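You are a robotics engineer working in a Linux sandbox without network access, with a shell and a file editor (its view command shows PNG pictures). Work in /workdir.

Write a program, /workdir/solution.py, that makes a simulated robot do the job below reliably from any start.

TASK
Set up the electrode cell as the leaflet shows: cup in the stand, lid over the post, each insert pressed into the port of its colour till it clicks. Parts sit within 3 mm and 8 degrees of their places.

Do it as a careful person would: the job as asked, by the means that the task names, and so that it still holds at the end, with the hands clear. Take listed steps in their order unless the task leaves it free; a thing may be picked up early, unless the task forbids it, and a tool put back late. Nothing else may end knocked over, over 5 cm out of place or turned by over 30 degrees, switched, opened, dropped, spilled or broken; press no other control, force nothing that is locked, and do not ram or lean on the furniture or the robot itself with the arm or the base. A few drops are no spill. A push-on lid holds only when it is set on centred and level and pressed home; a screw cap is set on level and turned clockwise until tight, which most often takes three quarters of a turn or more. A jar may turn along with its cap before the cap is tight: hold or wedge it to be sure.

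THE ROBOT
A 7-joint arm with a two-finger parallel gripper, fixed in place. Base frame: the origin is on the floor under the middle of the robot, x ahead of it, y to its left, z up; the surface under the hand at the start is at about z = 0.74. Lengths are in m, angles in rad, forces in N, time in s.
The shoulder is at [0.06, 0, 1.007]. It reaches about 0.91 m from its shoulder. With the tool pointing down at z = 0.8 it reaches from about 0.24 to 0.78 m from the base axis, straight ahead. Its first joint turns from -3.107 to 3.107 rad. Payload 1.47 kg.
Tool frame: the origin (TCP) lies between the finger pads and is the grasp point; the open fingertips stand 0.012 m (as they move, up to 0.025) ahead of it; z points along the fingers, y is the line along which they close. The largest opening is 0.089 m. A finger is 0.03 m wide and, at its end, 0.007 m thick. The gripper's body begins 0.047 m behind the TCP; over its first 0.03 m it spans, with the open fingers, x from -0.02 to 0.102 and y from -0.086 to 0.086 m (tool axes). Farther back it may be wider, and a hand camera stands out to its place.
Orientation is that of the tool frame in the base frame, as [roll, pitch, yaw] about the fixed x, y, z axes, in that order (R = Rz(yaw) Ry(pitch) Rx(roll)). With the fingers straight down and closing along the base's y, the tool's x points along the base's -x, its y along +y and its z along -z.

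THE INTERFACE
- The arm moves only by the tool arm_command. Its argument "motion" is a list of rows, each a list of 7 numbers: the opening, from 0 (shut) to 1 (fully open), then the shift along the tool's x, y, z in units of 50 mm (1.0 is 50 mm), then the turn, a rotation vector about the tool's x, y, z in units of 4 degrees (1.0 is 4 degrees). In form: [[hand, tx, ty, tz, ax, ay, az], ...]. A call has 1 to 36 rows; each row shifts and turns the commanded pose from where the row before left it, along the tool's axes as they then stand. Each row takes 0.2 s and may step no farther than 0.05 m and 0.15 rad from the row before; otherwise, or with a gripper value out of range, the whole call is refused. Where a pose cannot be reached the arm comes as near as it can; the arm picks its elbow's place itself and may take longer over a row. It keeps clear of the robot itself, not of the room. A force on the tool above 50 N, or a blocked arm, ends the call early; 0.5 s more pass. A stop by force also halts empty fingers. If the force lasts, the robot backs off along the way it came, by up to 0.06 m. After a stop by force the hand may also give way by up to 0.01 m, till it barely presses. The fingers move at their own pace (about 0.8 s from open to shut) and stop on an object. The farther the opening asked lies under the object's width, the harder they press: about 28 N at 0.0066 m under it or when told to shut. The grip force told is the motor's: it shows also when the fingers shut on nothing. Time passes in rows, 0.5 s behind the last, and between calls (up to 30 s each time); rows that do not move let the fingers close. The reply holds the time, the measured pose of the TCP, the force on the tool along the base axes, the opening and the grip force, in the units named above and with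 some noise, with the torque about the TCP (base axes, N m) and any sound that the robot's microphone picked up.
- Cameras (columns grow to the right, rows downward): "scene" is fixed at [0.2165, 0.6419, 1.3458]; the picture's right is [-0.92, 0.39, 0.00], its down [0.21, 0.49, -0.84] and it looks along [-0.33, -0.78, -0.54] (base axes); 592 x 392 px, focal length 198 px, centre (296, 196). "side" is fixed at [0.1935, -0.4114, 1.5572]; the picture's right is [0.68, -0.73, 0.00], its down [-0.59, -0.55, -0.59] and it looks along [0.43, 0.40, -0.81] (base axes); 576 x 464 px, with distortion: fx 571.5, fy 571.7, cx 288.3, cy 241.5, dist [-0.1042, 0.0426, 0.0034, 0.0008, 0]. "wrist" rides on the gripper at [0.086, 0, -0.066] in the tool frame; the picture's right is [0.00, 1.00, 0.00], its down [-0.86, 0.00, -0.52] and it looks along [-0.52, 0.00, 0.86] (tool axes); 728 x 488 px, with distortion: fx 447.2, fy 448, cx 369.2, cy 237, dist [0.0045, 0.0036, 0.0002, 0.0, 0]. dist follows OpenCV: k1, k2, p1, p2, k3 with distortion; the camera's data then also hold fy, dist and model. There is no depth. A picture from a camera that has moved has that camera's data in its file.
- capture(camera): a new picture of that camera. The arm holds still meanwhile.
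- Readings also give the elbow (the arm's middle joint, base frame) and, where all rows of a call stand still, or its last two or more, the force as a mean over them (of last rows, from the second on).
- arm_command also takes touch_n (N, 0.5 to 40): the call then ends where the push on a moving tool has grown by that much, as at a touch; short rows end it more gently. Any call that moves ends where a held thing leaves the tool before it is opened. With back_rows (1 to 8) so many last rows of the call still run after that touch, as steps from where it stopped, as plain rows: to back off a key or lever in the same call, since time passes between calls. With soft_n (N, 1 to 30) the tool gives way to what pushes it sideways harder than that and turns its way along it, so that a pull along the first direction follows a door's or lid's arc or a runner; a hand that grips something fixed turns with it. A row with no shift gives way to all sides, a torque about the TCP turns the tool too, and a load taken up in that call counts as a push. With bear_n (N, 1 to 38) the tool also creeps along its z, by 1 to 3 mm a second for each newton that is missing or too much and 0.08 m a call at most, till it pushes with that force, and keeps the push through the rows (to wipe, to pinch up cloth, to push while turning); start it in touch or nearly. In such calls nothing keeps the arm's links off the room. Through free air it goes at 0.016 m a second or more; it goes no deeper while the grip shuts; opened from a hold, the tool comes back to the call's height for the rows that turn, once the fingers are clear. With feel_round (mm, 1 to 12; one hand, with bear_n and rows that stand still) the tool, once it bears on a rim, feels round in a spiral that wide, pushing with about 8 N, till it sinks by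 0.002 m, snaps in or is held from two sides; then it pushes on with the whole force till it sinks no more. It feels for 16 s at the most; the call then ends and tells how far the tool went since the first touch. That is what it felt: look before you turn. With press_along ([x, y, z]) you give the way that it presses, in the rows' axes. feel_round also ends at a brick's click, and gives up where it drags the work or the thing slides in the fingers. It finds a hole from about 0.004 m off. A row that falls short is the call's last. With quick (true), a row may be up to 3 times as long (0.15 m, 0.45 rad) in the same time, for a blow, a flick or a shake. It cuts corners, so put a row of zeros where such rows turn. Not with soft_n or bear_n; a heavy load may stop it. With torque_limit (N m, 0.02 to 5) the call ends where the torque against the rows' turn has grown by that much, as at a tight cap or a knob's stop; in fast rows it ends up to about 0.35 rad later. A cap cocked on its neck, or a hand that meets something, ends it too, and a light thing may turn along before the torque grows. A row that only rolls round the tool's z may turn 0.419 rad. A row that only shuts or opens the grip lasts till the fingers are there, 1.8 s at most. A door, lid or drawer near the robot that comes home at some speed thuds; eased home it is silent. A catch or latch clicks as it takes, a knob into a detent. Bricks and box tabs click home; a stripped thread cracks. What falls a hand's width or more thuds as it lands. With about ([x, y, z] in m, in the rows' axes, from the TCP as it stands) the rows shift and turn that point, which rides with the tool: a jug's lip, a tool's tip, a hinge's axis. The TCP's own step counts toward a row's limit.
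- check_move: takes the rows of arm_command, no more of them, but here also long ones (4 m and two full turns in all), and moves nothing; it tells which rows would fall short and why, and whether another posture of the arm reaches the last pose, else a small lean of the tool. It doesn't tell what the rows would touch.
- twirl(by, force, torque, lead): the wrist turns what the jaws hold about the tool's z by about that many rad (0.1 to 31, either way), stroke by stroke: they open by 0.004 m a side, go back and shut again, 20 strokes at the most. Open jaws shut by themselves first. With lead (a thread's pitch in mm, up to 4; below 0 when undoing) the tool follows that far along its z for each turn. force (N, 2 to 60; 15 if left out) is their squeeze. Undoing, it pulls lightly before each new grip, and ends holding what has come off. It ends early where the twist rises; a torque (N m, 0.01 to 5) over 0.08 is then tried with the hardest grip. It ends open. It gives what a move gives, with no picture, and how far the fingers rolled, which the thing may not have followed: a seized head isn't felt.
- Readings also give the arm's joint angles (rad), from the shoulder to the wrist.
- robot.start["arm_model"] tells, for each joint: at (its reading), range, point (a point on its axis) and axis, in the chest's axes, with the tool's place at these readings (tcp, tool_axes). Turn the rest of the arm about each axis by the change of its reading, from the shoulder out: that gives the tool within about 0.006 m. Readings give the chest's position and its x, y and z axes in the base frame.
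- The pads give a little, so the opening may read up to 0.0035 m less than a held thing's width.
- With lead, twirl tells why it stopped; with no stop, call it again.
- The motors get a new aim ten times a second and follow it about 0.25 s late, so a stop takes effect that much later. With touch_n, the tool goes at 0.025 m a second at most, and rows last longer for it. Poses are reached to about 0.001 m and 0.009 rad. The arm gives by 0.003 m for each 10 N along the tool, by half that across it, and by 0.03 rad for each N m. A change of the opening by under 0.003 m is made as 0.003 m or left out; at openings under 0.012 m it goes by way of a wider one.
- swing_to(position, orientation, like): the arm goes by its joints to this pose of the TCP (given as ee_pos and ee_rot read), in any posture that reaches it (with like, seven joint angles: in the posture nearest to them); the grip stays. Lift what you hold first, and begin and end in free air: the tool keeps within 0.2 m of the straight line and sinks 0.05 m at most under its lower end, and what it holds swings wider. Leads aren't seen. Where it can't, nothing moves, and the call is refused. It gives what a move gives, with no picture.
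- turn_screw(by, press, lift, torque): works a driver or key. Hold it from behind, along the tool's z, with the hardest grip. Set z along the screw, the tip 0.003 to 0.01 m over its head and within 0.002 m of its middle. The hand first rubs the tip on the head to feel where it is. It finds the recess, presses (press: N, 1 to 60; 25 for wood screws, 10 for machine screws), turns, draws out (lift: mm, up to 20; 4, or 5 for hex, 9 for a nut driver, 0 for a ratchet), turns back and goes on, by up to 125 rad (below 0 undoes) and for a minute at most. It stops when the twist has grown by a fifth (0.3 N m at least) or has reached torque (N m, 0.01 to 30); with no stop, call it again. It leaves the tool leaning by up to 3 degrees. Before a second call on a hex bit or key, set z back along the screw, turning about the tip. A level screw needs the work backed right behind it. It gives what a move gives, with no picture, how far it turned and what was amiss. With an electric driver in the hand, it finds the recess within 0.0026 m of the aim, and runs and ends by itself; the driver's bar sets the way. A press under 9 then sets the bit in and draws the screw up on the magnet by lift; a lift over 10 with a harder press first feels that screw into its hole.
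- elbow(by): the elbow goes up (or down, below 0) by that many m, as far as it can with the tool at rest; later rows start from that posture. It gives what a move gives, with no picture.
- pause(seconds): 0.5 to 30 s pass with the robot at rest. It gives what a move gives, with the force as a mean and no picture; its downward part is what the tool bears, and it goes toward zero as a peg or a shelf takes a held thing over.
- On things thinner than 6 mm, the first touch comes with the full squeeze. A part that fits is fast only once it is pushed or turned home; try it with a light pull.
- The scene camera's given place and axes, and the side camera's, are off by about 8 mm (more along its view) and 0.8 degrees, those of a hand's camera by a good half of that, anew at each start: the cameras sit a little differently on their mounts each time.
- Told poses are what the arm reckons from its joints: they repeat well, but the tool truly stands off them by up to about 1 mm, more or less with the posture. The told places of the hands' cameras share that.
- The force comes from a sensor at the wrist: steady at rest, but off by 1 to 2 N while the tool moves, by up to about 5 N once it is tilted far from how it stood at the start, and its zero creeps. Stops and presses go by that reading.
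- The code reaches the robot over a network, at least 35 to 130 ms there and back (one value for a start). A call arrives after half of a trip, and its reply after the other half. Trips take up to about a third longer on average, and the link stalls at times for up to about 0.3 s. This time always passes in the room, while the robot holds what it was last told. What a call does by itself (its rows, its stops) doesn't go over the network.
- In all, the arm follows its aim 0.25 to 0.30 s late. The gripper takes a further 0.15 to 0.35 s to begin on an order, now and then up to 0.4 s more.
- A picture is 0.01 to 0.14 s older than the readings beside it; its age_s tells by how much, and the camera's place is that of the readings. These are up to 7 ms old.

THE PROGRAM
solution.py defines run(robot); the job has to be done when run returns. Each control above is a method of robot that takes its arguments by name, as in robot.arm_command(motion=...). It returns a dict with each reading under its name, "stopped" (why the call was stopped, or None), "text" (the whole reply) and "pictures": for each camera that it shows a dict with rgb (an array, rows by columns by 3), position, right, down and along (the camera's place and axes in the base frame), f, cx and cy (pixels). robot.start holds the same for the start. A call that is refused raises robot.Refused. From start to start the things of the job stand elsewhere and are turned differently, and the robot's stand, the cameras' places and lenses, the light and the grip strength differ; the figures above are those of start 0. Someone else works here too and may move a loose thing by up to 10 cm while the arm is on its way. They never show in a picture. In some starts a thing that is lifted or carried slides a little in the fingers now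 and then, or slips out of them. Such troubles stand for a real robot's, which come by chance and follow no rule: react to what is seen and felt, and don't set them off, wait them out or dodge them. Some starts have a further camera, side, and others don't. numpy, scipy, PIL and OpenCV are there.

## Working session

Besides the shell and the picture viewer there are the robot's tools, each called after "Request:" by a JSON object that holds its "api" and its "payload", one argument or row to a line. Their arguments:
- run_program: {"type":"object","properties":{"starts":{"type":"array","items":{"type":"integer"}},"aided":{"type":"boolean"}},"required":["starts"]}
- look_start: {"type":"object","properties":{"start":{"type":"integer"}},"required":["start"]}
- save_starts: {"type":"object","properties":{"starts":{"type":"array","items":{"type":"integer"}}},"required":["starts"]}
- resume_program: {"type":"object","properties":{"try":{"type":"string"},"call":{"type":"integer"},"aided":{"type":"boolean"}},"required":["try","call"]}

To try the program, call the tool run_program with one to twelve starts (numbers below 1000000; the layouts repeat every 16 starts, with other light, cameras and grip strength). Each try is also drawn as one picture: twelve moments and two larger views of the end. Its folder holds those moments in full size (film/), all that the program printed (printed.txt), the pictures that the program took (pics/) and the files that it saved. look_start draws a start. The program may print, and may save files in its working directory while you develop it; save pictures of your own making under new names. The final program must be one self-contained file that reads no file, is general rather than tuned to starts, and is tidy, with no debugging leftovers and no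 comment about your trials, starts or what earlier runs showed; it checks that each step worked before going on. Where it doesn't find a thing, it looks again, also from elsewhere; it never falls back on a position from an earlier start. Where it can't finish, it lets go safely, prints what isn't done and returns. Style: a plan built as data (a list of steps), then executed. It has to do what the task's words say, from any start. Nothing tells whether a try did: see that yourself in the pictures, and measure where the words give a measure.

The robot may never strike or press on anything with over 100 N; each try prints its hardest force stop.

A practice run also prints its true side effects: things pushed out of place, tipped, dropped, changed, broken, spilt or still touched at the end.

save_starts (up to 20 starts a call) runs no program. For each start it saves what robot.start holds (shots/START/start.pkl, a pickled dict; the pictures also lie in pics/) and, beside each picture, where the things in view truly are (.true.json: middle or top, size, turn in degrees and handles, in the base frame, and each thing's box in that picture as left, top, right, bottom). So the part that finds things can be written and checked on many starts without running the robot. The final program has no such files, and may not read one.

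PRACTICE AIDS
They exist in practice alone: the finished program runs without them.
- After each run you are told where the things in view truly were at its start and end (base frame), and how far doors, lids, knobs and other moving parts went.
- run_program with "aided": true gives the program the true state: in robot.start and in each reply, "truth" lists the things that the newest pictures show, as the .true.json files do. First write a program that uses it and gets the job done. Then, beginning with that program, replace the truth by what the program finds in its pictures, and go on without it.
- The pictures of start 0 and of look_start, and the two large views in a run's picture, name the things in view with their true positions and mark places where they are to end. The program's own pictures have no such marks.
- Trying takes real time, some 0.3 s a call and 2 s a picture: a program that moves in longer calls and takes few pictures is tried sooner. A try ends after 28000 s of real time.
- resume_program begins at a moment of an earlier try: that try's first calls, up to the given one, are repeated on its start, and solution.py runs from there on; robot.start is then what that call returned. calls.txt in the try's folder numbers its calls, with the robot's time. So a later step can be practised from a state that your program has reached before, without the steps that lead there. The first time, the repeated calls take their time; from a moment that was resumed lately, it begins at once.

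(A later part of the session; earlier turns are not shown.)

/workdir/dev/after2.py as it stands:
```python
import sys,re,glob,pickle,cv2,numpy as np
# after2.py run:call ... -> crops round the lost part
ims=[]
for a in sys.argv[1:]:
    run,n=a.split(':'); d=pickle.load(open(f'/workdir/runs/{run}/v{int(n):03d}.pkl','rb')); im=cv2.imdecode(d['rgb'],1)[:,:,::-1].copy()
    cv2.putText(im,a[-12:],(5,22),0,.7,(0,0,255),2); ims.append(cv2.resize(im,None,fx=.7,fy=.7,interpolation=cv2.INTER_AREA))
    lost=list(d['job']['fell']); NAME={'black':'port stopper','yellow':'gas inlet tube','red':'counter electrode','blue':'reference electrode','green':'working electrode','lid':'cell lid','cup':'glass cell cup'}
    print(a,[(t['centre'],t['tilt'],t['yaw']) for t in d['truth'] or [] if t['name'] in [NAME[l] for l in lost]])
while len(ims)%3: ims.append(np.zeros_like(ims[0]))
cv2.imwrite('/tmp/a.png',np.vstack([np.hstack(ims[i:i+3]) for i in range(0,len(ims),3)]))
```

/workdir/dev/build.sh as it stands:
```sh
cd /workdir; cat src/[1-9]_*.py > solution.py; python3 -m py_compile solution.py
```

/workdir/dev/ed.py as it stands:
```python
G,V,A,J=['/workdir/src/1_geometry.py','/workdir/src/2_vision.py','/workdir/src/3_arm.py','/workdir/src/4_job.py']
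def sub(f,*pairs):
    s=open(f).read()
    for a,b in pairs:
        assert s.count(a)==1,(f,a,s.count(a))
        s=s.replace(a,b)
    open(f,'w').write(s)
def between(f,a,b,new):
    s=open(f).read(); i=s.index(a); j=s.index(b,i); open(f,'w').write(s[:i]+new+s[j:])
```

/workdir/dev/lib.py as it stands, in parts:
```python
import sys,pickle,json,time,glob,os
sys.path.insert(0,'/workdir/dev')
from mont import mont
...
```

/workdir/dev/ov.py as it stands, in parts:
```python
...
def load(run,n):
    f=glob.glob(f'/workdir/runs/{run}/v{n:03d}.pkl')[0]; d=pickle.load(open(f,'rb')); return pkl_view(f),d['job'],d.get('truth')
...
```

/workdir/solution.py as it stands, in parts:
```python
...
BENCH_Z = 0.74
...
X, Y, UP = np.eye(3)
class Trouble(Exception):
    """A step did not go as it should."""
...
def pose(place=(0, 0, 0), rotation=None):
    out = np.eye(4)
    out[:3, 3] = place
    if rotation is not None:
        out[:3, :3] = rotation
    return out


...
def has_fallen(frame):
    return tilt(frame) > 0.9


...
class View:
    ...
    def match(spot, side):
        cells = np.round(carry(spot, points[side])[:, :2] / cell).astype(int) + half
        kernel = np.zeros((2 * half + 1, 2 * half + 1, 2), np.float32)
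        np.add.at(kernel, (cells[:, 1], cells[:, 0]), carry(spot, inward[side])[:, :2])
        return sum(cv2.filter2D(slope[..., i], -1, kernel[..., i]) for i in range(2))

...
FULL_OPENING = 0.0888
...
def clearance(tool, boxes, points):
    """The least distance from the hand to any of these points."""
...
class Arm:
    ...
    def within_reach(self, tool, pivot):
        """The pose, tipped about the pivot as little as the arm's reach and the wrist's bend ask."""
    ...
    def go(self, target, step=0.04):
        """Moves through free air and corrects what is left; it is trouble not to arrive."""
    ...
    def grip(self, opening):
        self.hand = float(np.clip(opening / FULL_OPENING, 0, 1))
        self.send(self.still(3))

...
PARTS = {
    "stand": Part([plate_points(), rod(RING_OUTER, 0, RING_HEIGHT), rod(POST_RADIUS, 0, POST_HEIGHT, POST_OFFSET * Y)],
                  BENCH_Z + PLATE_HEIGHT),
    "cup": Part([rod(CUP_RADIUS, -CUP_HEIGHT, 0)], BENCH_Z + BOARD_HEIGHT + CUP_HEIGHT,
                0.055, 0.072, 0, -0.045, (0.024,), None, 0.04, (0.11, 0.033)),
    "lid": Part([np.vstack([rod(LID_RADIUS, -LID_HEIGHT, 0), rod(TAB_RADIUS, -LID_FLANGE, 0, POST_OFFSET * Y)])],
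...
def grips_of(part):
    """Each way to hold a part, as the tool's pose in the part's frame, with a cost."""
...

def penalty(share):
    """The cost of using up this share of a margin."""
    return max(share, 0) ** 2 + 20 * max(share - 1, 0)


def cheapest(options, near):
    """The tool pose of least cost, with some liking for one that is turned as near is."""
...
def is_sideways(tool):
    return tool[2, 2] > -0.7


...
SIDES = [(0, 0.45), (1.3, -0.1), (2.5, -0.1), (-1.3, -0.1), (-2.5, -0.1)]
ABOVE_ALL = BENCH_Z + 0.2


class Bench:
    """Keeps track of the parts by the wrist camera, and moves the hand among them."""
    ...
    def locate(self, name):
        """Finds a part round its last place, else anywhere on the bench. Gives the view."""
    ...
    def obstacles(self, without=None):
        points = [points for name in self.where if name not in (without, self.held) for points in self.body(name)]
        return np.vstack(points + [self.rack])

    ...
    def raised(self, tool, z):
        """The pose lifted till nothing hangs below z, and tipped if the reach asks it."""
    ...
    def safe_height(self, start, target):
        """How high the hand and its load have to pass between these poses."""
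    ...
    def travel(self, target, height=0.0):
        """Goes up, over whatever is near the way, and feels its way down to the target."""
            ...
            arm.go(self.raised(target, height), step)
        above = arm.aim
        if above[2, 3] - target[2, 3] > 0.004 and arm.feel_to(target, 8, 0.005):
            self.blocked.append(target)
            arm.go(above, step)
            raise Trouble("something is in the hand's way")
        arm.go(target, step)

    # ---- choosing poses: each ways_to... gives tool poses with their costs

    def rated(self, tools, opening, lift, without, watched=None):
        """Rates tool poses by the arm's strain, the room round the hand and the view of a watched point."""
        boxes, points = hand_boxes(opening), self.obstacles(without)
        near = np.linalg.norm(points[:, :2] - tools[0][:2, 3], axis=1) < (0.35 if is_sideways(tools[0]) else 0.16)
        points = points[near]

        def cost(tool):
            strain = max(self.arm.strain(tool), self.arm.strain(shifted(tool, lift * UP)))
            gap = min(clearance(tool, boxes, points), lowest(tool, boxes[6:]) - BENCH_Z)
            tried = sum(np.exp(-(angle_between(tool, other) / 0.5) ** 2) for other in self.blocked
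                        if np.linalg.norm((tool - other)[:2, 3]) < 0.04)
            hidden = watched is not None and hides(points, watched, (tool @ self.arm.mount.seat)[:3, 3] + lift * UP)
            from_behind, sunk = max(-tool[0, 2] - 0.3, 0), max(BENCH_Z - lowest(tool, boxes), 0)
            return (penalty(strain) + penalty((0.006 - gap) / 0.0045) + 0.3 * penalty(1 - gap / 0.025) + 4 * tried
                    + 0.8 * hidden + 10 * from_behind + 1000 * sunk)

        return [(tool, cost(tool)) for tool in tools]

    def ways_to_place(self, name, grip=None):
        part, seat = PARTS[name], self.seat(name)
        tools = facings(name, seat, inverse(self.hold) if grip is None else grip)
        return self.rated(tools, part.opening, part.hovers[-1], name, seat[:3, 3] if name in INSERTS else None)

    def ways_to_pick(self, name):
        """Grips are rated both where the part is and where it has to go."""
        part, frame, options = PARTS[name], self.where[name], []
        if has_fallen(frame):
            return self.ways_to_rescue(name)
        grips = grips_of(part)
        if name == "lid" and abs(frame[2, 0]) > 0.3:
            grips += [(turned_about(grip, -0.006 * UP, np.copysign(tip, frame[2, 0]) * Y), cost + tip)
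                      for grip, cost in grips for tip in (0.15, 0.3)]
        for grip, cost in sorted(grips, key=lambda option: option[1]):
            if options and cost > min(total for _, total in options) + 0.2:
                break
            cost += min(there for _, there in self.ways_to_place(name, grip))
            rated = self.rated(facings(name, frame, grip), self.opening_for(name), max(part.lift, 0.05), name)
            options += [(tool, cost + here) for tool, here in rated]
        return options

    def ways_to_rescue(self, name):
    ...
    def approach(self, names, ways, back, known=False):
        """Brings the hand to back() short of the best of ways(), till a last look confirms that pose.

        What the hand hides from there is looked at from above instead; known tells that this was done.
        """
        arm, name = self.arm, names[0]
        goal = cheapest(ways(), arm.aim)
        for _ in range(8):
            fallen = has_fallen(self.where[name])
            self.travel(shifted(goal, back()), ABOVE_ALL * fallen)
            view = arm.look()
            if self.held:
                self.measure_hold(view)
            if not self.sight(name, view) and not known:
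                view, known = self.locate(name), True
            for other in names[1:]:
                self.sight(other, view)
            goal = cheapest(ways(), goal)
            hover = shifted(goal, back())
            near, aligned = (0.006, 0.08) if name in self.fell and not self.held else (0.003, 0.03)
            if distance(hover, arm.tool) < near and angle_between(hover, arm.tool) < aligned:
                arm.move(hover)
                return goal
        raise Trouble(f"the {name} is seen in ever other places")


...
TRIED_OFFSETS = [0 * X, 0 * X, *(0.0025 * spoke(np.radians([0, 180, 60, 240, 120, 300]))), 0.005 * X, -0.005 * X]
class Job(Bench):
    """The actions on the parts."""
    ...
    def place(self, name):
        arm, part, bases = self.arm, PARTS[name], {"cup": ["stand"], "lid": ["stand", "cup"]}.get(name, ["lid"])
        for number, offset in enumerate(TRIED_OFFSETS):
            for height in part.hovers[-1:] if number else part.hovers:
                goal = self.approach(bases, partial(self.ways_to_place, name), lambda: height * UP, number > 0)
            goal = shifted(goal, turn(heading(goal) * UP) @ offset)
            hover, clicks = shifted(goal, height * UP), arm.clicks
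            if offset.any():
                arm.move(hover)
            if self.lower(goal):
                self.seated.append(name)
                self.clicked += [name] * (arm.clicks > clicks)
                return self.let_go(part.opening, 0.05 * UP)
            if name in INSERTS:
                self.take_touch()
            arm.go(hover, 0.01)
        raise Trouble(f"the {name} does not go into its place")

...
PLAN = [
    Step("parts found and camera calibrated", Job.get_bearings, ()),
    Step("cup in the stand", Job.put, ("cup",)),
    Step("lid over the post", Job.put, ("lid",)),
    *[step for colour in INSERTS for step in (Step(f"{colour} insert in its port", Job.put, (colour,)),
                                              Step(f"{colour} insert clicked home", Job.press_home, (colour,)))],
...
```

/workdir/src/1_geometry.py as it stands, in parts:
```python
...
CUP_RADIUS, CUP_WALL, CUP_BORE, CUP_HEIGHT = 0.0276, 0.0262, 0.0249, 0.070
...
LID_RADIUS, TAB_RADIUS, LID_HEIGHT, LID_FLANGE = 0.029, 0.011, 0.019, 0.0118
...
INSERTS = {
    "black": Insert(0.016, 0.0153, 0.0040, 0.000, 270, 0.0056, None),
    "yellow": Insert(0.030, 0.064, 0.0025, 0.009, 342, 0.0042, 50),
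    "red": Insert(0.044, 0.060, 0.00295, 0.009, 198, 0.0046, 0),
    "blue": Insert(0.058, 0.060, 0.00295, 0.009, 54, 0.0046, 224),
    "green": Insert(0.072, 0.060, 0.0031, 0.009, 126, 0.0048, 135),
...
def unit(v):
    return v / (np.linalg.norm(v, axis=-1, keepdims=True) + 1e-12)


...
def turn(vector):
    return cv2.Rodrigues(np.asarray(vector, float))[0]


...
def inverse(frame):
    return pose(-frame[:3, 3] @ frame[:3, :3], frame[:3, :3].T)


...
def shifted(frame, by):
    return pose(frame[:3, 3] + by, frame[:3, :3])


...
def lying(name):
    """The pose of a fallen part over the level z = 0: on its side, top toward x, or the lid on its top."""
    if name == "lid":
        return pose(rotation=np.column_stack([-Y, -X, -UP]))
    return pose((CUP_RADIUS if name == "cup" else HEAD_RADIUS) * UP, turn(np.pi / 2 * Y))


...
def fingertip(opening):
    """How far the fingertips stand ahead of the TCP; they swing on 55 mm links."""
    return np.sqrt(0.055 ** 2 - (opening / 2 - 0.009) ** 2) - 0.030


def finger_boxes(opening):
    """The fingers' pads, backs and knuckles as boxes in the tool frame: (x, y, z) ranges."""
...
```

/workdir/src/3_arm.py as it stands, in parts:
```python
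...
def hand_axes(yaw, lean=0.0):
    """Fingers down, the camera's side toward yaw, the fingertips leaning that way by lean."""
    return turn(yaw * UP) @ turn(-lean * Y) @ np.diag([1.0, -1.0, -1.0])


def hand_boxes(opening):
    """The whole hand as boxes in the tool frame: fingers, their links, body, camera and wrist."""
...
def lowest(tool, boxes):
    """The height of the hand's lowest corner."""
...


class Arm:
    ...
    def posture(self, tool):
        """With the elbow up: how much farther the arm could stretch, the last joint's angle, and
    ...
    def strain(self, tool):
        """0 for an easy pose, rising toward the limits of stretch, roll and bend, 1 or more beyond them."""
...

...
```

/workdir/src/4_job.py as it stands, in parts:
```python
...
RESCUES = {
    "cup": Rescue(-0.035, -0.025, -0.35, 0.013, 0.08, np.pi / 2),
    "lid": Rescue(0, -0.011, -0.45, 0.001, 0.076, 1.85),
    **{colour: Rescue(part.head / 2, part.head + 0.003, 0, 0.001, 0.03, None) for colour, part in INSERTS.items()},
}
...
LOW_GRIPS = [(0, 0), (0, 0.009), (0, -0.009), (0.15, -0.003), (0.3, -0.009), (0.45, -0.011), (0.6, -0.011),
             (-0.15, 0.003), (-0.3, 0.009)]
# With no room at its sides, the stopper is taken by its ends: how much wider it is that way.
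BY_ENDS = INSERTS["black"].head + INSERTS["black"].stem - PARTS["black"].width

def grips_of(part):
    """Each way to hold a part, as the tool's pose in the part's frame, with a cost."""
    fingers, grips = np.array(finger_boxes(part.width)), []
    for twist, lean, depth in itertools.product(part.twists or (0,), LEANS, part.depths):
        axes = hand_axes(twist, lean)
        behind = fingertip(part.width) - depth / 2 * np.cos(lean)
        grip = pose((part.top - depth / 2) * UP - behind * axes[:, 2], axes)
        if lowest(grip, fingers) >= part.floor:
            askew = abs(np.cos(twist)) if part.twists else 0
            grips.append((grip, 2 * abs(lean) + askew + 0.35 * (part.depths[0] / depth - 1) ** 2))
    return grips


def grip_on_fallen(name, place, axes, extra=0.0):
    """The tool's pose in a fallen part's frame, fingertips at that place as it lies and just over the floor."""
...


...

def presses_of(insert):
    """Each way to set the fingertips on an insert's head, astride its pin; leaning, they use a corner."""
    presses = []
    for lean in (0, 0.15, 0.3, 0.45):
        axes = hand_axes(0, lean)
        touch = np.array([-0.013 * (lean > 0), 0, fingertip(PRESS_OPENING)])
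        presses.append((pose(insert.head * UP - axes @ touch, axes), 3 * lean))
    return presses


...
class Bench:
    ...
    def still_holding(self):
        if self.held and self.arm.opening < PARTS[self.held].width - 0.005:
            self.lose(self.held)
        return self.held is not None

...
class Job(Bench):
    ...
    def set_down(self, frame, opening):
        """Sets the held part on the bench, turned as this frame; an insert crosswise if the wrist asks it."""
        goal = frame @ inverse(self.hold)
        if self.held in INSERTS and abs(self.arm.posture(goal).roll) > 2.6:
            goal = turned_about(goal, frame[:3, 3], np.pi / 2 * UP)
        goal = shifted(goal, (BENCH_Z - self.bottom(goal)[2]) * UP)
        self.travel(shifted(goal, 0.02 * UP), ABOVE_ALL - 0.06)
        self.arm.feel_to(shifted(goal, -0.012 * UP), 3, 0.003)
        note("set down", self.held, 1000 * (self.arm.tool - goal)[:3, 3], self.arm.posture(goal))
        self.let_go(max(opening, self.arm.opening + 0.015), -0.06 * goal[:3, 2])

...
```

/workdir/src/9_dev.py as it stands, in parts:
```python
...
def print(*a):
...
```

View /workdir/start0/pics/000_side.png

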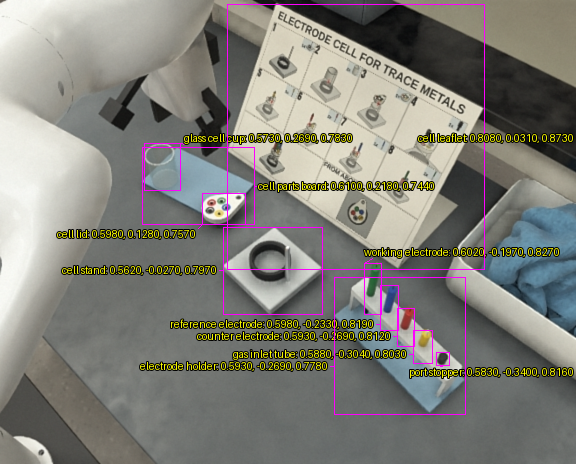

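```bash
cd /workdir; cp -r src old/src_030; python3 - <<'E'
import sys; sys.path.insert(0,'/workdir/dev')
from ed import *
sub(J,
# shadows for parts that are astray
("""        points = points[near]

        def cost(tool):
""","""        points = points[near]
        solid = with_shadows(points) if without in self.fell else points

        def cost(tool):
"""),
("gap = min(clearance(tool, boxes, points), lowest","gap = min(clearance(tool, boxes, solid), lowest"),
("""def penalty(share):""",'''def with_shadows(points):
    """These points and all below them: what a hand that comes straight down has to keep out of."""
    columns = np.vstack([points - depth * UP for depth in np.arange(0, 0.16, 0.01)])
    columns = columns[columns[:, 2] > BENCH_Z]
    return columns[np.unique(np.round(columns / (0.003, 0.003, 0.01)), axis=0, return_index=True)[1]]


def penalty(share):'''),
# refuse hopeless grips
('''    def ways_to_pick(self, name):
        """Grips are rated both where the part is and where it has to go."""
        part, frame, options = PARTS[name], self.where[name], []
        if has_fallen(frame):
            return self.ways_to_rescue(name)
        grips = grips_of(part)
''','''    def ways_to_pick(self, name):
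        """Where the hand cannot get at a part, that sighting is set aside and the part is looked for anew."""
        options = self.ways_to_rescue(name) if has_fallen(self.where[name]) else self.ways_to_lift(name)
        if min(cost for _, cost in options) > HOPELESS:
            self.fell[name] = self.where.pop(name)
            self.refuted.append((name, self.fell[name]))
            raise Trouble(f"the hand has no room to take the {name}")
        return options

    def ways_to_lift(self, name):
        """Grips are rated both where the part is and where it has to go."""
        part, frame, options = PARTS[name], self.where[name], []
        grips = grips_of(part)
'''),
("""ABOVE_ALL = BENCH_Z + 0.2
""","""ABOVE_ALL = BENCH_Z + 0.2
# A pose of this cost is plainly in something, out of reach or tried in vain.
HOPELESS = 22
"""),
("""                view, known = self.locate(name), True
""","""                view, known = self.locate(name), True
                arm.grip(opening)
"""),
("""        arm, name = self.arm, names[0]
        goal, astray""","""        arm, name, opening = self.arm, names[0], self.arm.hand * FULL_OPENING
        goal, astray"""),
# round the front of the rack
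('''    # ---- choosing poses: each''','''    def skirt_rack(self, goal):
        """Carries the held part round the front of the rack, over free bench, till it is abreast of the goal."""
        arm, front = self.arm, self.obstacles()[:, 0].min() - 0.07
        for frame in (arm.aim, goal):
            place = np.array([front, frame[1, 3], arm.aim[2, 3]])
            way = arm.within_reach(pose(place, frame[:3, :3]), place)
            self.travel(self.raised(way, self.safe_height(arm.aim, way)))

    # ---- choosing poses: each'''),
("""        for number, offset in enumerate(TRIED_OFFSETS):
""","""        if name == "black" and name not in self.fell:
            self.skirt_rack(cheapest(self.ways_to_place(name), arm.aim))
        for number, offset in enumerate(TRIED_OFFSETS):
"""),
)
E
sh dev/build.sh
cat > dev/t_cost.py <<'E'
import sys,pickle,time,numpy as np,re,glob,types
sys.path.insert(0,'/workdir')
import solution as S
st=pickle.load(open('/workdir/shots/0/start.pkl','rb'))
def job_at(run,n):
    d=pickle.load(open(f'/workdir/runs/{run}/v{n:03d}.pkl','rb'))
    r=types.SimpleNamespace(start=st); j=S.Job(r)
    for k,v in d['job'].items(): setattr(j,k,v)
    j.arm.mount.seat=d['seat']; return j,d
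if __name__=='__main__':
  for run in sorted(glob.glob('/workdir/runs/0[23][089]_start*')):
    run=run.split('/')[-1]
    if run[:3] not in('028','029','030'): continue
    L=open(f'/workdir/runs/{run}/notes.txt').read().split('\n'); last=None
    for i,l in enumerate(L):
        m=re.match(r"#(\d+) approach \['(\w+)'\]",l)
        if m: last=(int(m.group(1)),m.group(2),l.split()[-1])
        if last and (' load ' in l or 'did not close' in l or 'met something' in l):
            try: j,d=job_at(run,last[0])
            except FileNotFoundError: last=None; continue
            n=last[1]
            if n in j.fell and n in j.where and not j.held:
                t=time.process_time(); S.HOPELESS=1e9
                c=min(c for _,c in j.ways_to_pick(n))
                if c>1.5: print(run,last,f'now {c:.1f}',f'{time.process_time()-t:.1f}s','OK' if ' load ' in l else l[-45:])
            last=None
E
python3 dev/t_cost.py
```

```text
028_start301 (246, 'black', '4.008') now 5.2 0.2s OK
028_start304 (115, 'black', '2.147') now 1.8 0.1s he hand met something on its way to the black
028_start304 (129, 'black', '5.458') now 6.0 0.1s he hand met something on its way to the black
028_start304 (152, 'black', '8.231') now 8.2 0.1s he hand met something on its way to the black
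028_start304 (161, 'black', '10.054') now 9.2 0.1s he hand met something on its way to the black
028_start304 (170, 'black', '12.321') now 12.6 0.1s he hand met something on its way to the black
028_start304 (202, 'black', '12.099') now 12.1 0.1s he hand met something on its way to the black
028_start304 (217, 'black', '12.314') now 11.8 0.1s he hand met something on its way to the black
028_start304 (232, 'black', '12.603') now 12.6 0.1s he hand met something on its way to the black
028_start304 (241, 'black', '12.911') now 13.7 0.1s he hand met something on its way to the black
028_start305 (153, 'black', '3.667') now 2.4 0.1s he hand met something on its way to the black
028_start305 (168, 'black', '7.287') now 6.2 0.1s he hand met something on its way to the black
028_start305 (177, 'black', '6.823') now 7.8 0.1s OK
028_start312 (136, 'black', '1.695') now 2.3 0.1s OK
028_start312 (178, 'black', '2.151') now 2.2 0.1s OK
028_start317 (118, 'black', '2.516') now 3.3 0.2s OK
029_start331 (88, 'lid', '1.448') now 62.5 0.0s he post: the fingers did not close on the lid
029_start331 (103, 'lid', '1.752') now 23.0 0.0s he post: the fingers did not close on the lid
029_start331 (114, 'lid', '4.335') now 21.7 0.0s he post: the fingers did not close on the lid
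029_start331 (130, 'lid', '4.165') now 21.6 0.0s he post: the fingers did not close on the lid
029_start331 (145, 'lid', '2.105') now 12.3 0.0s he post: the fingers did not close on the lid
029_start331 (163, 'lid', '1.781') now 2.6 0.0s he post: the fingers did not close on the lid
029_start331 (188, 'lid', '5.201') now 4.0 0.0s he post: the fingers did not close on the lid
029_start331 (204, 'lid', '7.103') now 8.6 0.0s he post: the fingers did not close on the lid
029_start331 (224, 'lid', '8.589') now 3.6 0.0s he post: the fingers did not close on the lid
029_start333 (125, 'black', '5.168') now 6.3 0.2s he hand met something on its way to the black
029_start333 (131, 'black', '8.792') now 10.0 0.2s  port: the fingers did not close on the black
029_start333 (156, 'black', '12.501') now 14.4 0.3s  port: the fingers did not close on the black
029_start333 (182, 'black', '16.227') now 17.1 0.2s  port: the fingers did not close on the black
029_start333 (206, 'black', '19.640') now 16.8 0.3s OK
029_start335 (100, 'lid', '1.397') now 1.5 0.0s OK
029_start336 (313, 'green', '1.058') now 5.0 0.3s OK
029_start337 (216, 'red', '7.304') now 8.4 0.2s  the hand met something on its way to the red
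029_start337 (224, 'red', '10.311') now 5.8 0.2s  the hand met something on its way to the red
029_start337 (240, 'red', '13.433') now 10.4 0.2s OK
030_start344 (119, 'black', '4.011') now 4.0 0.1s he hand met something on its way to the black
030_start344 (127, 'black', '4.324') now 4.3 0.1s OK
030_start344 (160, 'black', '2.023') now 2.1 0.1s OK
030_start345 (194, 'black', '5.020') now 7.5 0.3s OK
030_start346 (502, 'black', '2.572') now 2.6 0.3s OK
030_start347 (87, 'lid', '1.471') now 2.1 0.0s OK
```

```bash
cd /workdir; cat > /tmp/t.py <<'E'
import sys; sys.path.insert(0,'/workdir/dev')
from t_cost import *
np.set_printoptions(precision=3,suppress=True)
S.HOPELESS=1e9
j,d=job_at('029_start331',88)
print(j.where['lid'],j.where['stand'][:3,3],[ (t['name'],t['centre'],t['tilt']) for t in d['truth'] if 'lid' in t['name']])
o=sorted(j.ways_to_pick('lid'),key=lambda o:o[1])[:3]
for t,c in o: print(c,t[:3,3],t[:3,2],S.lowest(t,S.hand_boxes(.076)),j.arm.strain(t))
w=S.with_shadows; S.with_shadows=lambda p:p
print('no shadows',min(c for _,c in j.ways_to_pick('lid'))); S.with_shadows=w
for run in ('030_start341','030_start349','030_start346','029_start337'):
    for l in open(f'/workdir/runs/{run}/notes.txt'):
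        m=re.match(r"#(\d+) loose (\w+) \S+ \[(.*?)\] h(\S+) z\[(\S+) (\S+)\]",l)
        if m:
            j,d=job_at(run,int(m.group(1))); n=m.group(2)
            z=np.array([float(m.group(5)),float(m.group(6)),0]); z[2]=np.sqrt(max(0,1-z@z)); z=S.unit(z)
            x=S.unit(-S.UP+z*z[2]) if z[2]<.9 else S.X
            j.where[n]=S.pose(np.array(m.group(3).split(),float)/1000,np.column_stack([x,np.cross(z,x),z]))
            c=min(c for _,c in j.ways_to_pick(n)); S.with_shadows=lambda p:p
            c0=min(c for _,c in j.ways_to_pick(n)); S.with_shadows=w
            print(run,l.strip(),round(c,1),round(c0,1))
E
python3 /tmp/t.py; python3 dev/after2.py 029_start331:88 030_start341:138 029_start337:215 2>&1 | tail -3
```

```text
[[ 0.164 -0.986  0.006  0.619]
 [-0.986 -0.165 -0.014  0.195]
 [ 0.015 -0.004 -1.     0.741]
 [ 0.     0.     0.     1.   ]] [0.639 0.097 0.762] [('cell lid', [0.607, 0.193, 0.75], 180)]
62.49062263988746 [0.619 0.195 0.763] [ 0.006 -0.014 -1.   ] 0.7458382887914635 0.0
62.760622639887465 [0.61  0.194 0.763] [ 0.006 -0.014 -1.   ] 0.745804858563921 0.0
62.76062263988815 [0.628 0.197 0.763] [ 0.006 -0.014 -1.   ] 0.7458717190190062 0.0
no shadows 62.49062263988746
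030_start341 #138 loose black 0.748 [684.9 -151.3 754.6] h-68.5 z[0.367 -0.930] s0.93/177 20.0 8.3
030_start349 #172 loose black 0.748 [506.2 -209.9 754.5] h15.6 z[0.962 0.269] s1.00/177 55.7 55.7
030_start346 #217 loose black 0.816 [805.0 260.9 804.4] h-146.3 z[-0.832 -0.554] s0.84/167 2.1 2.1
030_start346 #301 loose black 0.816 [804.3 260.1 804.7] h-145.7 z[-0.826 -0.564] s0.86/167 2.0 2.0
030_start346 #384 loose black 0.816 [801.5 256.4 808.1] h-146.2 z[-0.831 -0.556] s0.88/168 2.1 2.1
030_start346 #480 loose black 0.748 [618.3 2.9 752.9] h-153.7 z[-0.896 -0.443] s0.85/179 113.5 113.5
030_start346 #499 loose black 0.748 [540.5 -4.7 745.4] h-4.9 z[0.996 -0.085] s1.00/178 2.6 2.6
030_start346 #667 loose yellow 0.816 [710.2 -100.5 836.4] h11.7 z[0.978 0.202] s0.79/163 0.0 0.0
030_start346 #667 loose yellow 0.845 [737.3 -94.7 839.8] h-166.1 z[-0.969 -0.240] s0.76/162 0.1 0.1
030_start346 #742 loose yellow 0.845 [742.5 -98.1 833.4] h167.5 z[-0.974 0.215] s0.75/163 0.4 0.4
030_start346 #747 loose yellow 0.816 [741.2 -88.3 833.1] h-144.3 z[-0.811 -0.583] s0.76/166 0.1 0.1
030_start346 #752 loose yellow 0.816 [715.0 -99.1 832.1] h11.6 z[0.978 0.201] s0.77/163 0.0 0.0
030_start346 #752 loose yellow 0.845 [710.6 -101.7 837.0] h15.3 z[0.964 0.264] s0.78/158 0.0 0.0
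030_start346 #828 loose yellow 0.845 [740.7 -96.4 835.1] h168.0 z[-0.975 0.207] s0.84/163 0.4 0.4
030_start346 #838 loose yellow 0.816 [742.4 -93.7 835.3] h-166.4 z[-0.969 -0.234] s0.77/162 0.4 0.4
030_start346 #838 loose yellow 0.845 [742.2 -93.7 835.6] h-166.3 z[-0.969 -0.235] s0.76/162 0.4 0.4
030_start346 #911 loose yellow 0.816 [739.9 -95.9 835.8] h168.4 z[-0.978 0.200] s0.79/164 0.2 0.2
030_start346 #911 loose yellow 0.845 [740.6 -96.6 835.1] h167.4 z[-0.974 0.217] s0.80/163 0.3 0.3
030_start346 #921 loose yellow 0.816 [709.7 -102.4 837.7] h15.3 z[0.964 0.264] s0.77/158 0.0 0.0
030_start346 #921 loose yellow 0.845 [708.8 -102.7 838.7] h15.4 z[0.964 0.266] s0.77/159 0.0 0.0
030_start346 #999 loose yellow 0.845 [740.9 -88.9 833.5] h-143.4 z[-0.802 -0.596] s0.77/166 0.1 0.1
030_start346 #1004 loose yellow 0.816 [743.6 -93.1 833.8] h-166.9 z[-0.970 -0.226] s0.77/162 0.4 0.4
030_start346 #1024 loose yellow 0.816 [740.4 -85.8 829.8] h-140.4 z[-0.771 -0.637] s0.75/145 0.0 0.0
030_start346 #1077 loose yellow 0.816 [743.4 -98.3 832.6] h168.8 z[-0.978 0.193] s0.79/163 0.4 0.4
030_start346 #1082 loose yellow 0.816 [741.2 -88.2 832.1] h-143.5 z[-0.803 -0.594] s0.77/166 0.1 0.1
030_start346 #1087 loose yellow 0.816 [738.9 -94.0 838.0] h-165.9 z[-0.968 -0.243] s0.77/162 0.2 0.2
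030_start346 #1087 loose yellow 0.845 [708.4 -102.3 839.0] h15.5 z[0.963 0.268] s0.77/158 0.0 0.0
030_start346 #1160 loose yellow 0.816 [740.5 -96.4 835.5] h169.3 z[-0.980 0.184] s0.75/163 0.4 0.4
030_start346 #1160 loose yellow 0.845 [740.6 -96.6 835.4] h168.8 z[-0.978 0.194] s0.77/163 0.4 0.4
030_start346 #1170 loose yellow 0.845 [711.8 -101.4 836.0] h15.6 z[0.963 0.268] s0.77/159 0.0 0.0
030_start346 #1243 loose yellow 0.816 [740.4 -96.3 835.7] h169.6 z[-0.981 0.180] s0.79/163 0.3 0.3
030_start346 #1243 loose yellow 0.845 [739.7 -95.9 836.4] h169.6 z[-0.981 0.180] s0.80/163 0.3 0.3
030_start346 #1253 loose yellow 0.816 [715.0 -99.4 831.8] h12.0 z[0.976 0.207] s0.77/163 0.0 0.0
030_start346 #1253 loose yellow 0.845 [739.6 -94.2 837.7] h-166.2 z[-0.969 -0.238] s0.76/161 0.3 0.3
030_start346 #1331 loose yellow 0.816 [741.2 -87.0 831.3] h-143.1 z[-0.799 -0.600] s0.75/167 0.1 0.1
030_start346 #1336 loose yellow 0.816 [713.8 -99.7 832.8] h11.8 z[0.977 0.204] s0.78/163 0.0 0.0
030_start346 #1336 loose yellow 0.845 [741.2 -93.8 836.1] h-166.9 z[-0.971 -0.226] s0.75/162 0.4 0.4
    run,n=a.split(':'); d=pickle.load(open(f'/workdir/runs/{run}/v{int(n):03d}.pkl','rb')); im=cv2.imdecode(d['rgb'],1)[:,:,::-1].copy()
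                                      ~~~~^^^^^^^^^^^^^^^^^^^^^^^^^^^^^^^^^^^^^^^^^^^^^^^
FileNotFoundError: [Errno 2] No such file or directory: '/workdir/runs/029_start337/v215.pkl'
```

```bash
cd /workdir; python3 - <<'E'
import sys; sys.path.insert(0,'/workdir/dev')
from ed import *
sub(J,("HOPELESS = 22","HOPELESS = 18"))
E
sh dev/build.sh; ls runs/029_start331/v0[89]*.pkl | head; python3 dev/after2.py 029_start331:83 029_start331:88 030_start341:138 2>&1 | tail -3; grep -E "^#(8[0-9]) " runs/029_start331/notes.txt | cut -c1-200
```

```text
runs/029_start331/v084.pkl
runs/029_start331/v088.pkl
runs/029_start331/v099.pkl
    run,n=a.split(':'); d=pickle.load(open(f'/workdir/runs/{run}/v{int(n):03d}.pkl','rb')); im=cv2.imdecode(d['rgb'],1)[:,:,::-1].copy()
                                      ~~~~^^^^^^^^^^^^^^^^^^^^^^^^^^^^^^^^^^^^^^^^^^^^^^^
FileNotFoundError: [Errno 2] No such file or directory: '/workdir/runs/029_start331/v083.pkl'
#84 search lid [619.3 195.0 741.1] h99.5 z[0.006 -0.014] s1.00/202
#88 track lid [619.3 194.8 740.3] h99.3 z[0.001 -0.002] s0.88/202 [619.3 194.8 740.3] h99.3 z[0.002 -0.002] s0.89/202
#88 approach ['lid'] (0.024 -0.33 -1.88) 0.624 [615.3 197.7 772.3] h8.0 z[0.242 -0.174] (0.17 -2.44 0.58) 1.448
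```

```bash
cd /workdir; python3 dev/after2.py 029_start331:84 029_start331:88 030_start341:138
```

```text
029_start331:84 [([0.607, 0.193, 0.75], 180, -81.0)]
029_start331:88 [([0.607, 0.193, 0.75], 180, -81.0)]
030_start341:138 [([0.687, -0.025, 0.834], 0, -92.0), ([0.685, -0.152, 0.755], 90, -159.0)]
```

View /tmp/a.png

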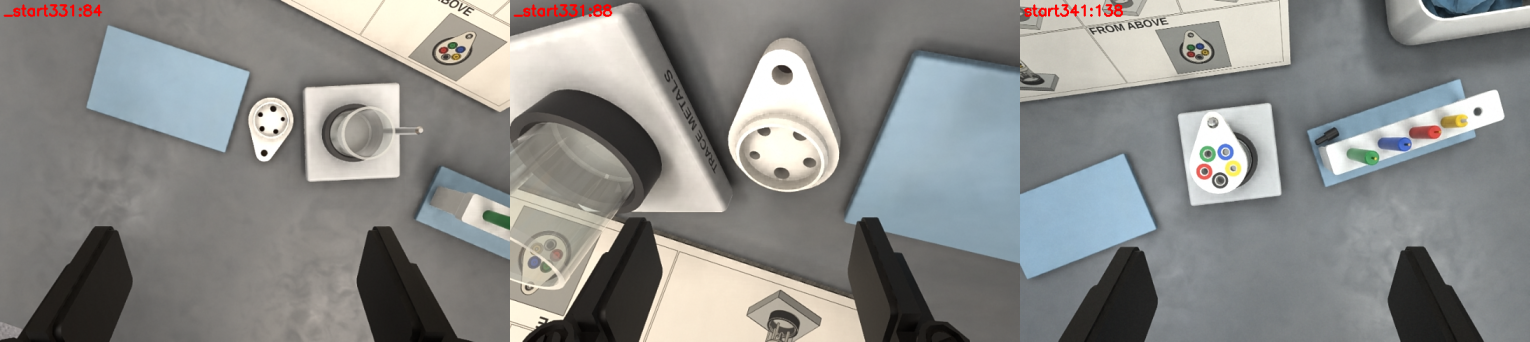

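```bash
cd /workdir; cat dev/x_resume.py; grep -n "BY_ENDS\|extra" src/*.py; grep -n -B1 -A22 "^def fallen_outline" src/2_vision.py; sed -n 74,80p runs/029_start331/calls.txt | cut -c1-150; grep -E "\.7[5-9] " runs/029_start331/notes.txt | cut -c1-160
```

```text
_LAYOUT = {320: ((.562, -.027, 176), (.583, -.340), (.602, -.197), (.62, -.03)),
           202: ((.668, .139, 67), (.631, -.134), (.618, .009), (.76, -.02))}
def _dev_run(robot):
    (sx, sy, sa), first, last, fell = _LAYOUT[_CASE]
    job = Job(robot)
    job.where['stand'] = pose((sx, sy, .762), turn(np.radians(sa) * UP)) @ pose(-.005 * Y)
    job.where['cup'] = job.seat('cup'); job.where['lid'] = job.seat('lid'); job.seated = ['cup', 'lid']
    first, last = np.array([*first, .8155]), np.array([*last, .8155])
    for i, c in enumerate(INSERTS):
        if i: job.where[c] = pose(first + (last - first) * i / 4)
    steps = box(np.linspace(-0.17, 1.17, 20), (-0.1, 0, 0.1), (0,))
    job.rack = first - 0.01 * UP + steps @ np.array([last - first, np.cross(UP, last - first), UP])
    job.arm.grip(FULL_OPENING)
    job.where['lid'] = job.calibrate_camera()
    job.fell['black'] = pose((*fell, .9))

    del PLAN[5:], PLAN[:3]

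    globals()['Job'] = lambda robot: job
    _run(robot)
src/4_job.py:60:BY_ENDS = INSERTS["black"].head + INSERTS["black"].stem - PARTS["black"].width
src/4_job.py:76:def grip_on_fallen(name, place, axes, extra=0.0):
src/4_job.py:78:    width = PARTS[name].width + extra
src/4_job.py:83:def grips_on_fallen(name, extra):
src/4_job.py:85:    middle, twists = (0, (np.pi / 2, -np.pi / 2)) if extra else (RESCUES[name].middle, (0, np.pi))
src/4_job.py:86:    rolls, grips = (0,) if extra or name == "lid" else (0, 0.12, -0.12, 0.24, -0.24), []
src/4_job.py:89:        cost = 2 * abs(lean) + 30 * abs(aside) + 4 * abs(roll) + 1.2 * (extra > 0)
src/4_job.py:90:        grips.append((grip_on_fallen(name, middle * X - aside * axes[:, 0], axes, extra), cost))
src/4_job.py:463:        for extra in (0, BY_ENDS) if name == "black" else (0,):
src/4_job.py:464:            grips, boxes = grips_on_fallen(name, extra), hand_boxes(rescue.opening + extra)
src/4_job.py:465:            rated = self.rated([frame @ grip for grip, _ in grips], rescue.opening + extra, 0.05, name)
src/4_job.py:543:        extra = BY_ENDS * (name == "black" and abs(goal[:3, 1] @ self.where[name][:3, 2]) > 0.7)
src/4_job.py:544:        width, opening = part.width + extra, self.opening_for(name) + extra
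src/4_job.py:560:        if not part.twists and not extra:
src/9_dev.py:39:                extra = {k: str(v)[:70] for k, v in r.items() if k not in _KNOWN}
src/9_dev.py:40:                _OUT.append(f"  .{_N[0]} t{r['t']} {name[:5]} {len(kw.get('motion', []))} {[f'{k}={v}' for k, v in kw.items() if k != 'motion'] or ''} p{r['ee_pos']} F{r.get('mean force', r['force'])} w{r['grip_width']} g{r['finger_force']} j7 {r['joint angles'][6]} {extra or ''}")
223-
224:def fallen_outline(name, eye):
225-    if name not in INSERTS:
226-        return lid_outline(eye) if name == "lid" else cup_silhouette(eye)
227-    part, change = INSERTS[name], EITHER if name in COLOURS else BRIGHTER
228-    stem = flanks(0 * UP, part.stem_radius, -min(part.stem - 0.001, 0.04), -0.004, eye, change, 12)
229-    if name not in COLOURS:
230-        tip = circle(-part.stem * UP, part.stem_radius, change, 24)
231-        stem = np.vstack([stem, tip[facing(tip, eye) * (eye[2] + part.stem) > 0]])
232-    return np.vstack([passing(head_outline(name, eye, 16), eye, -0.015, 0, part.stem_radius + 0.001),
233-                      passing(stem, eye, 0, part.head, HEAD_RADIUS)])
234-
235-
236-# ---------------------------------------------------------------- fitting outlines to edges
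237-
238-def find_edges(view, outline, frame, reach):
239-    """Looks across each visible edge point, reach pixels each way, for the picture's own edge."""
240-    rows = outline(carry(inverse(frame), view.camera[:3, 3]))
241-    pixels = view.project(carry(frame, rows[:, :3]))
242-    visible = view.sees(pixels)
243-    rows, pixels = rows[visible], pixels[visible]
244-    if not len(rows):
245-        return np.zeros((0, 3)), np.zeros((0, 2)), np.zeros((0, 2)), np.zeros(0, bool)
246-    along = view.project(carry(frame, rows[:, :3] + 1e-4 * rows[:, 6:9])) - pixels
74 130.0 s capture
75 132.0 s arm_command
76 134.6 s arm_command
77 136.9 s arm_command
78 138.3 s arm_command
79 140.0 s arm_command
80 141.8 s swing_to
  .75 t132.0 arm_c 6  p[0.5449, 0.2943, 0.9054] F[-0.27, 0.07, -0.34] w0.058 g27.2 j7 0.929 
  .77 t136.9 arm_c 19  p[0.5891, 0.2012, 0.902] F[-0.01, 0.08, -0.11] w0.0 g21.9 j7 -0.363 
  .78 t138.3 arm_c 4  p[0.5892, 0.2014, 0.9664] F[-0.13, 0.0, 0.39] w0.0 g21.5 j7 -0.401 
  .79 t140.0 arm_c 5  p[0.5, 0.2015, 0.9663] F[-0.35, 0.14, -0.01] w0.0 g21.8 j7 -0.41 
#183 approach ['lid'] (-4.31 -5.60 -0.36) 23.666 [577.5 137.4 772.1] h-35.7 z[-0.056 0.291] (0.18 -2.78 0.68) 5.181
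#188 approach ['lid'] (-0.64 0.55 0.75) 0.384 [577.6 137.5 772.1] h-35.6 z[-0.058 0.292] (0.18 -2.78 0.68) 5.201
#204 approach ['lid'] (0.75 -0.64 -0.06) 0.238 [576.9 150.3 772.5] h-34.7 z[0.058 -0.289] (0.17 -1.83 0.71) 7.103
```

```bash
cd /workdir; python3 - <<'E'
import sys; sys.path.insert(0,'/workdir/dev')
from ed import *
between(J,"# With no room at its sides, the stopper","\n\ndef grips_of",'''# With no room at its sides, a fallen part is taken lengthwise, the stopper by its ends and the lid by its plug:
# how much wider it is that way, and how much higher the fingertips stay.
LENGTHWISE = {"black": (INSERTS["black"].head + INSERTS["black"].stem - PARTS["black"].width, 0),
              "lid": (2 * CUP_BORE - PARTS["lid"].width, LID_FLANGE)}
''')
between(J,"def grip_on_fallen(","def presses_of",'''def grip_on_fallen(name, place, axes, extra=0.0, ledge=0.0):
    """The tool's pose in a fallen part's frame, fingertips at that place as it lies and just over the floor."""
    width = PARTS[name].width + extra
    tool = pose(place - (fingertip(width) - 0.005) * axes[:, 2], axes)
    rise = RESCUES[name].gap + ledge - lowest(tool, np.array(finger_boxes(width)))
    return inverse(lying(name)) @ shifted(tool, rise * UP)


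def grips_on_fallen(name, extra, ledge):
    """Each way to take a fallen part across its middle or, that much wider, lengthwise, with a cost."""
    middle, twists = (0, (np.pi / 2, -np.pi / 2)) if extra else (RESCUES[name].middle, (0, np.pi))
    rolls, grips = (0,) if extra or name == "lid" else (0, 0.12, -0.12, 0.24, -0.24), []
    for (lean, aside), twist, roll in itertools.product(LOW_GRIPS, twists, rolls):
        axes = turn(roll * X) @ hand_axes(twist, lean)
        cost = 2 * abs(lean) + 30 * abs(aside) + 4 * abs(roll) + 1.2 * bool(extra)
        grips.append((grip_on_fallen(name, middle * X - aside * axes[:, 0], axes, extra, ledge), cost))
    return grips


''')
sub(J,
('''        for extra in (0, BY_ENDS) if name == "black" else (0,):
            grips, boxes = grips_on_fallen(name, extra), hand_boxes''','''        for extra, ledge in {(0, 0), LENGTHWISE.get(name, (0, 0))}:
            grips, boxes = grips_on_fallen(name, extra, ledge), hand_boxes'''),
('''        extra = BY_ENDS * (name == "black" and abs(goal[:3, 1] @ self.where[name][:3, 2]) > 0.7)
''','''        lengthwise = fallen and abs((lying(name) @ inverse(self.where[name]) @ goal)[0, 1]) > 0.7
        extra = LENGTHWISE[name][0] if lengthwise else 0
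'''),
("self.arm.opening < PARTS[self.held].width - 0.005","self.arm.opening < 0.65 * PARTS[self.held].width"),
('''turned as this frame; an insert crosswise if the wrist asks it."""''','''turned as this frame, or crosswise if the wrist asks it."""'''),
("if self.held in INSERTS and abs(self.arm.posture(goal).roll) > 2.6:","if abs(self.arm.posture(goal).roll) > 2.6:"),
)
E
sh dev/build.sh; python3 /tmp/t.py | head -9; grep -h "set down" runs/0[23]*/notes.txt | grep -E "lid|cup" | awk '{print $4,$(NF-2),$(NF-1),$NF}' | sort | uniq -c | sort -k4 -n | awk '{printf "%s %s; ",$2,$4}'
```

```text
[[ 0.164 -0.986  0.006  0.619]
 [-0.986 -0.165 -0.014  0.195]
 [ 0.015 -0.004 -1.     0.741]
 [ 0.     0.     0.     1.   ]] [0.639 0.097 0.762] [('cell lid', [0.607, 0.193, 0.75], 180)]
1.4126213454525474 [0.619 0.196 0.777] [ 0.006 -0.014 -1.   ] 0.7593811220631197 0.0
1.6645497276197798 [0.618 0.204 0.776] [ 0.006 -0.014 -1.   ] 0.7592477647963691 0.0
1.7595303225476115 [0.621 0.187 0.777] [ 0.006 -0.014 -1.   ] 0.7595144793298702 0.0
no shadows 1.4126213454525474
030_start341 #138 loose black 0.748 [684.9 -151.3 754.6] h-68.5 z[0.367 -0.930] s0.93/177 20.0 8.3
lid 0.91; lid 0.93; lid 1.57; lid 1.58; lid 1.58; cup 1.65; lid 1.94; cup 2.00; cup 2.81; cup 2.81; lid 2.87; lid 2.89; 
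```

```bash
cd /workdir; grep "set down" runs/0[23]*/notes.txt | grep -E "lid|cup" | cut -c1-130
```

```text
runs/020_start112/notes.txt:#95 set down lid (0.54 -0.20 1.47) (0.30 1.58 0.47)
runs/026_start301/notes.txt:#65 set down cup (0.38 0.015 2.54) (0.30 1.65 0.52)
runs/026_start301/notes.txt:#89 set down cup (-0.09 1.14 2.62) (0.17 2.81 0.54)
runs/029_start330/notes.txt:#74 set down cup (0.66 -0.24 3.24) (0.29 2.00 0.54)
runs/029_start330/notes.txt:#98 set down cup (0.55 0.050 1.42) (0.18 2.81 0.53)
runs/029_start335/notes.txt:#109 set down lid (-0.74 -0.54 -0.37) (0.29 0.91 0.51)
runs/029_start335/notes.txt:#130 set down lid (-0.28 0.15 0.77) (0.31 1.57 0.47)
runs/029_start335/notes.txt:#164 set down lid (0.41 -0.49 1.01) (0.17 2.89 0.46)
runs/030_start343/notes.txt:#93 set down lid (-0.045 0.10 -0.28) (0.30 1.94 0.49)
runs/030_start343/notes.txt:#113 set down lid (0.12 0.36 0.90) (0.16 2.87 0.48)
runs/030_start345/notes.txt:#112 set down lid (0.55 0.046 0.27) (0.31 1.58 0.46)
runs/030_start345/notes.txt:#131 set down lid (0.78 -0.34 0.62) (0.17 2.89 0.46)
runs/030_start347/notes.txt:#96 set down lid (0.017 0.043 4.70) (0.29 0.93 0.51)
runs/030_start347/notes.txt:#130 set down lid (0.64 -0.24 0.08) (0.17 2.89 0.46)
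```

```bash
cd /workdir; python3 - <<'E'
import sys; sys.path.insert(0,'/workdir/dev')
from ed import *
sub(J,("if abs(self.arm.posture(goal).roll) > 2.6:","if not is_sideways(goal) and abs(self.arm.posture(goal).roll) > 2.6:"))
E
cat > dev/mk_resume.py <<'E'
# mk_resume.py run view part -> hook that restores the job state of that view and runs the steps of that part
import sys,pickle,base64
run,n,part=sys.argv[1:4]
d=pickle.load(open(f'/workdir/runs/{run}/v{int(n):03d}.pkl','rb'))
blob=base64.b64encode(pickle.dumps((d['job'],d['seat']))).decode()
print(f'''
def _dev_run(robot):
    import base64
    state, seat = _pickle.loads(base64.b64decode("{blob}"))
    job = Job(robot); vars(job).update(state); job.arm.mount.seat = seat; job.arm.hand = 0.0
    mine = [i for i, s in enumerate(PLAN) if s.arguments == ("{part}",)]
    del PLAN[mine[-1] + 1:], PLAN[:mine[0]]
    globals()['Job'] = lambda robot: job
    _run(robot)
''')
E
sh dev/build.sh; python3 dev/mk_resume.py 029_start331 84 lid >> solution.py; python3 -m py_compile solution.py; grep -n -A12 "^class Mount" src/2_vision.py
```

```text
4:class Mount:
5-    """Where the wrist camera sits in the tool frame: first as told, then as calibrated."""
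6-
7-    def __init__(self, picture, tool):
8-        left, _, right = np.linalg.svd(np.column_stack([picture[k] for k in ("right", "down", "along")]))
9-        self.seat = inverse(tool) @ pose(picture["position"], left @ right)
10-
11-
12-class View:
13-    """One wrist picture with its camera model and a mask of the pixels that nothing hides."""
14-
15-    def __init__(self, picture, mount, tool, opening):
16-        rgb = picture["rgb"].astype(np.float32)
```

Request:
{"api": "resume_program", "payload": {
  "try": "029_start331",
  "call": 77,
  "aided": true
}}

```text
start 331: the program crashed; ended at 137 s after 0 calls; force stops 0; side effects: none; picture: runs/031_start331/film.png
truly, at the start (base frame, m): cell stand middle [0.641, 0.092, 0.797], turned -156.0 degrees; glass cell cup middle [0.59, 0.411, 0.783], turned -99.0 degrees; cell lid middle [0.537, 0.296, 0.753], turned 83.0 degrees; port stopper middle [0.598, -0.213, 0.816], turned -92.0 degrees; gas inlet tube middle [0.599, -0.177, 0.803], turned -92.0 degrees; counter electrode middle [0.6, -0.141, 0.812], turned -92.0 degrees; reference electrode middle [0.602, -0.105, 0.819], turned -92.0 degrees; working electrode middle [0.603, -0.069, 0.827], turned -92.0 degrees; electrode holder middle [0.6, -0.141, 0.778], turned -92.0 degrees
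truly, at the end (base frame, m): cell stand middle [0.641, 0.092, 0.797], turned -156.0 degrees; glass cell cup middle [0.638, 0.096, 0.797], turned -162.0 degrees; cell lid middle [0.607, 0.193, 0.75], turned -81.0 degrees; port stopper middle [0.598, -0.213, 0.816], turned -92.0 degrees; gas inlet tube middle [0.599, -0.177, 0.803], turned -92.0 degrees; counter electrode middle [0.6, -0.141, 0.812], turned -92.0 degrees; reference electrode middle [0.602, -0.105, 0.819], turned -92.0 degrees; working electrode middle [0.603, -0.069, 0.827], turned -92.0 degrees; cell parts board middle [0.608, 0.334, 0.744], turned -87.0 degrees; cell leaflet middle [0.85, 0.119, 0.873], turned -95.0 degrees; electrode holder middle [0.6, -0.141, 0.778], turned -92.0 degrees
Traceback (most recent call last):
  File "solution.py", line 1773, in run
    try: globals().get('_dev_run', _run)(_Spy(robot))
         ~~~~~~~~~~~~~~~~~~~~~~~~~~~~~~~^^^^^^^^^^^^^
  File "solution.py", line 1780, in _dev_run
    job = Job(robot); vars(job).update(state); job.arm.mount.seat = seat; job.arm.hand = 0.0
  File "solution.py", line 1769, in _init2
    def _init2(self, robot): _JOB.append(self); _init(self, robot)
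                                                ~~~~~^^^^^^^^^^^^^
  File "solution.py", line 1414, in __init__
    super().__init__(robot)
    ~~~~~~~~~~~~~~~~^^^^^^^
  File "solution.py", line 1046, in __init__
    self.arm = Arm(robot)
               ~~~^^^^^^^
  File "solution.py", line 731, in __init__
    self.mount = Mount(robot.start["pictures"]["wrist"], self.tool)
                       ~~~~~~~~~~~~~~~~~~~~~~~^^^^^^^^^
KeyError: 'wrist'
```

```bash
cd /workdir; python3 - <<'E'
s=open('dev/mk_resume.py').read()
s=s.replace("    job = Job(robot);","    robot.start = dict(robot.start, pictures=robot._r.capture(camera='wrist')['pictures']); _N[0] += 1\n    job = Job(robot);")
open('dev/mk_resume.py','w').write(s)
E
sh dev/build.sh; python3 dev/mk_resume.py 029_start331 84 lid >> solution.py; python3 -m py_compile solution.py
```

```text
(no output)
```

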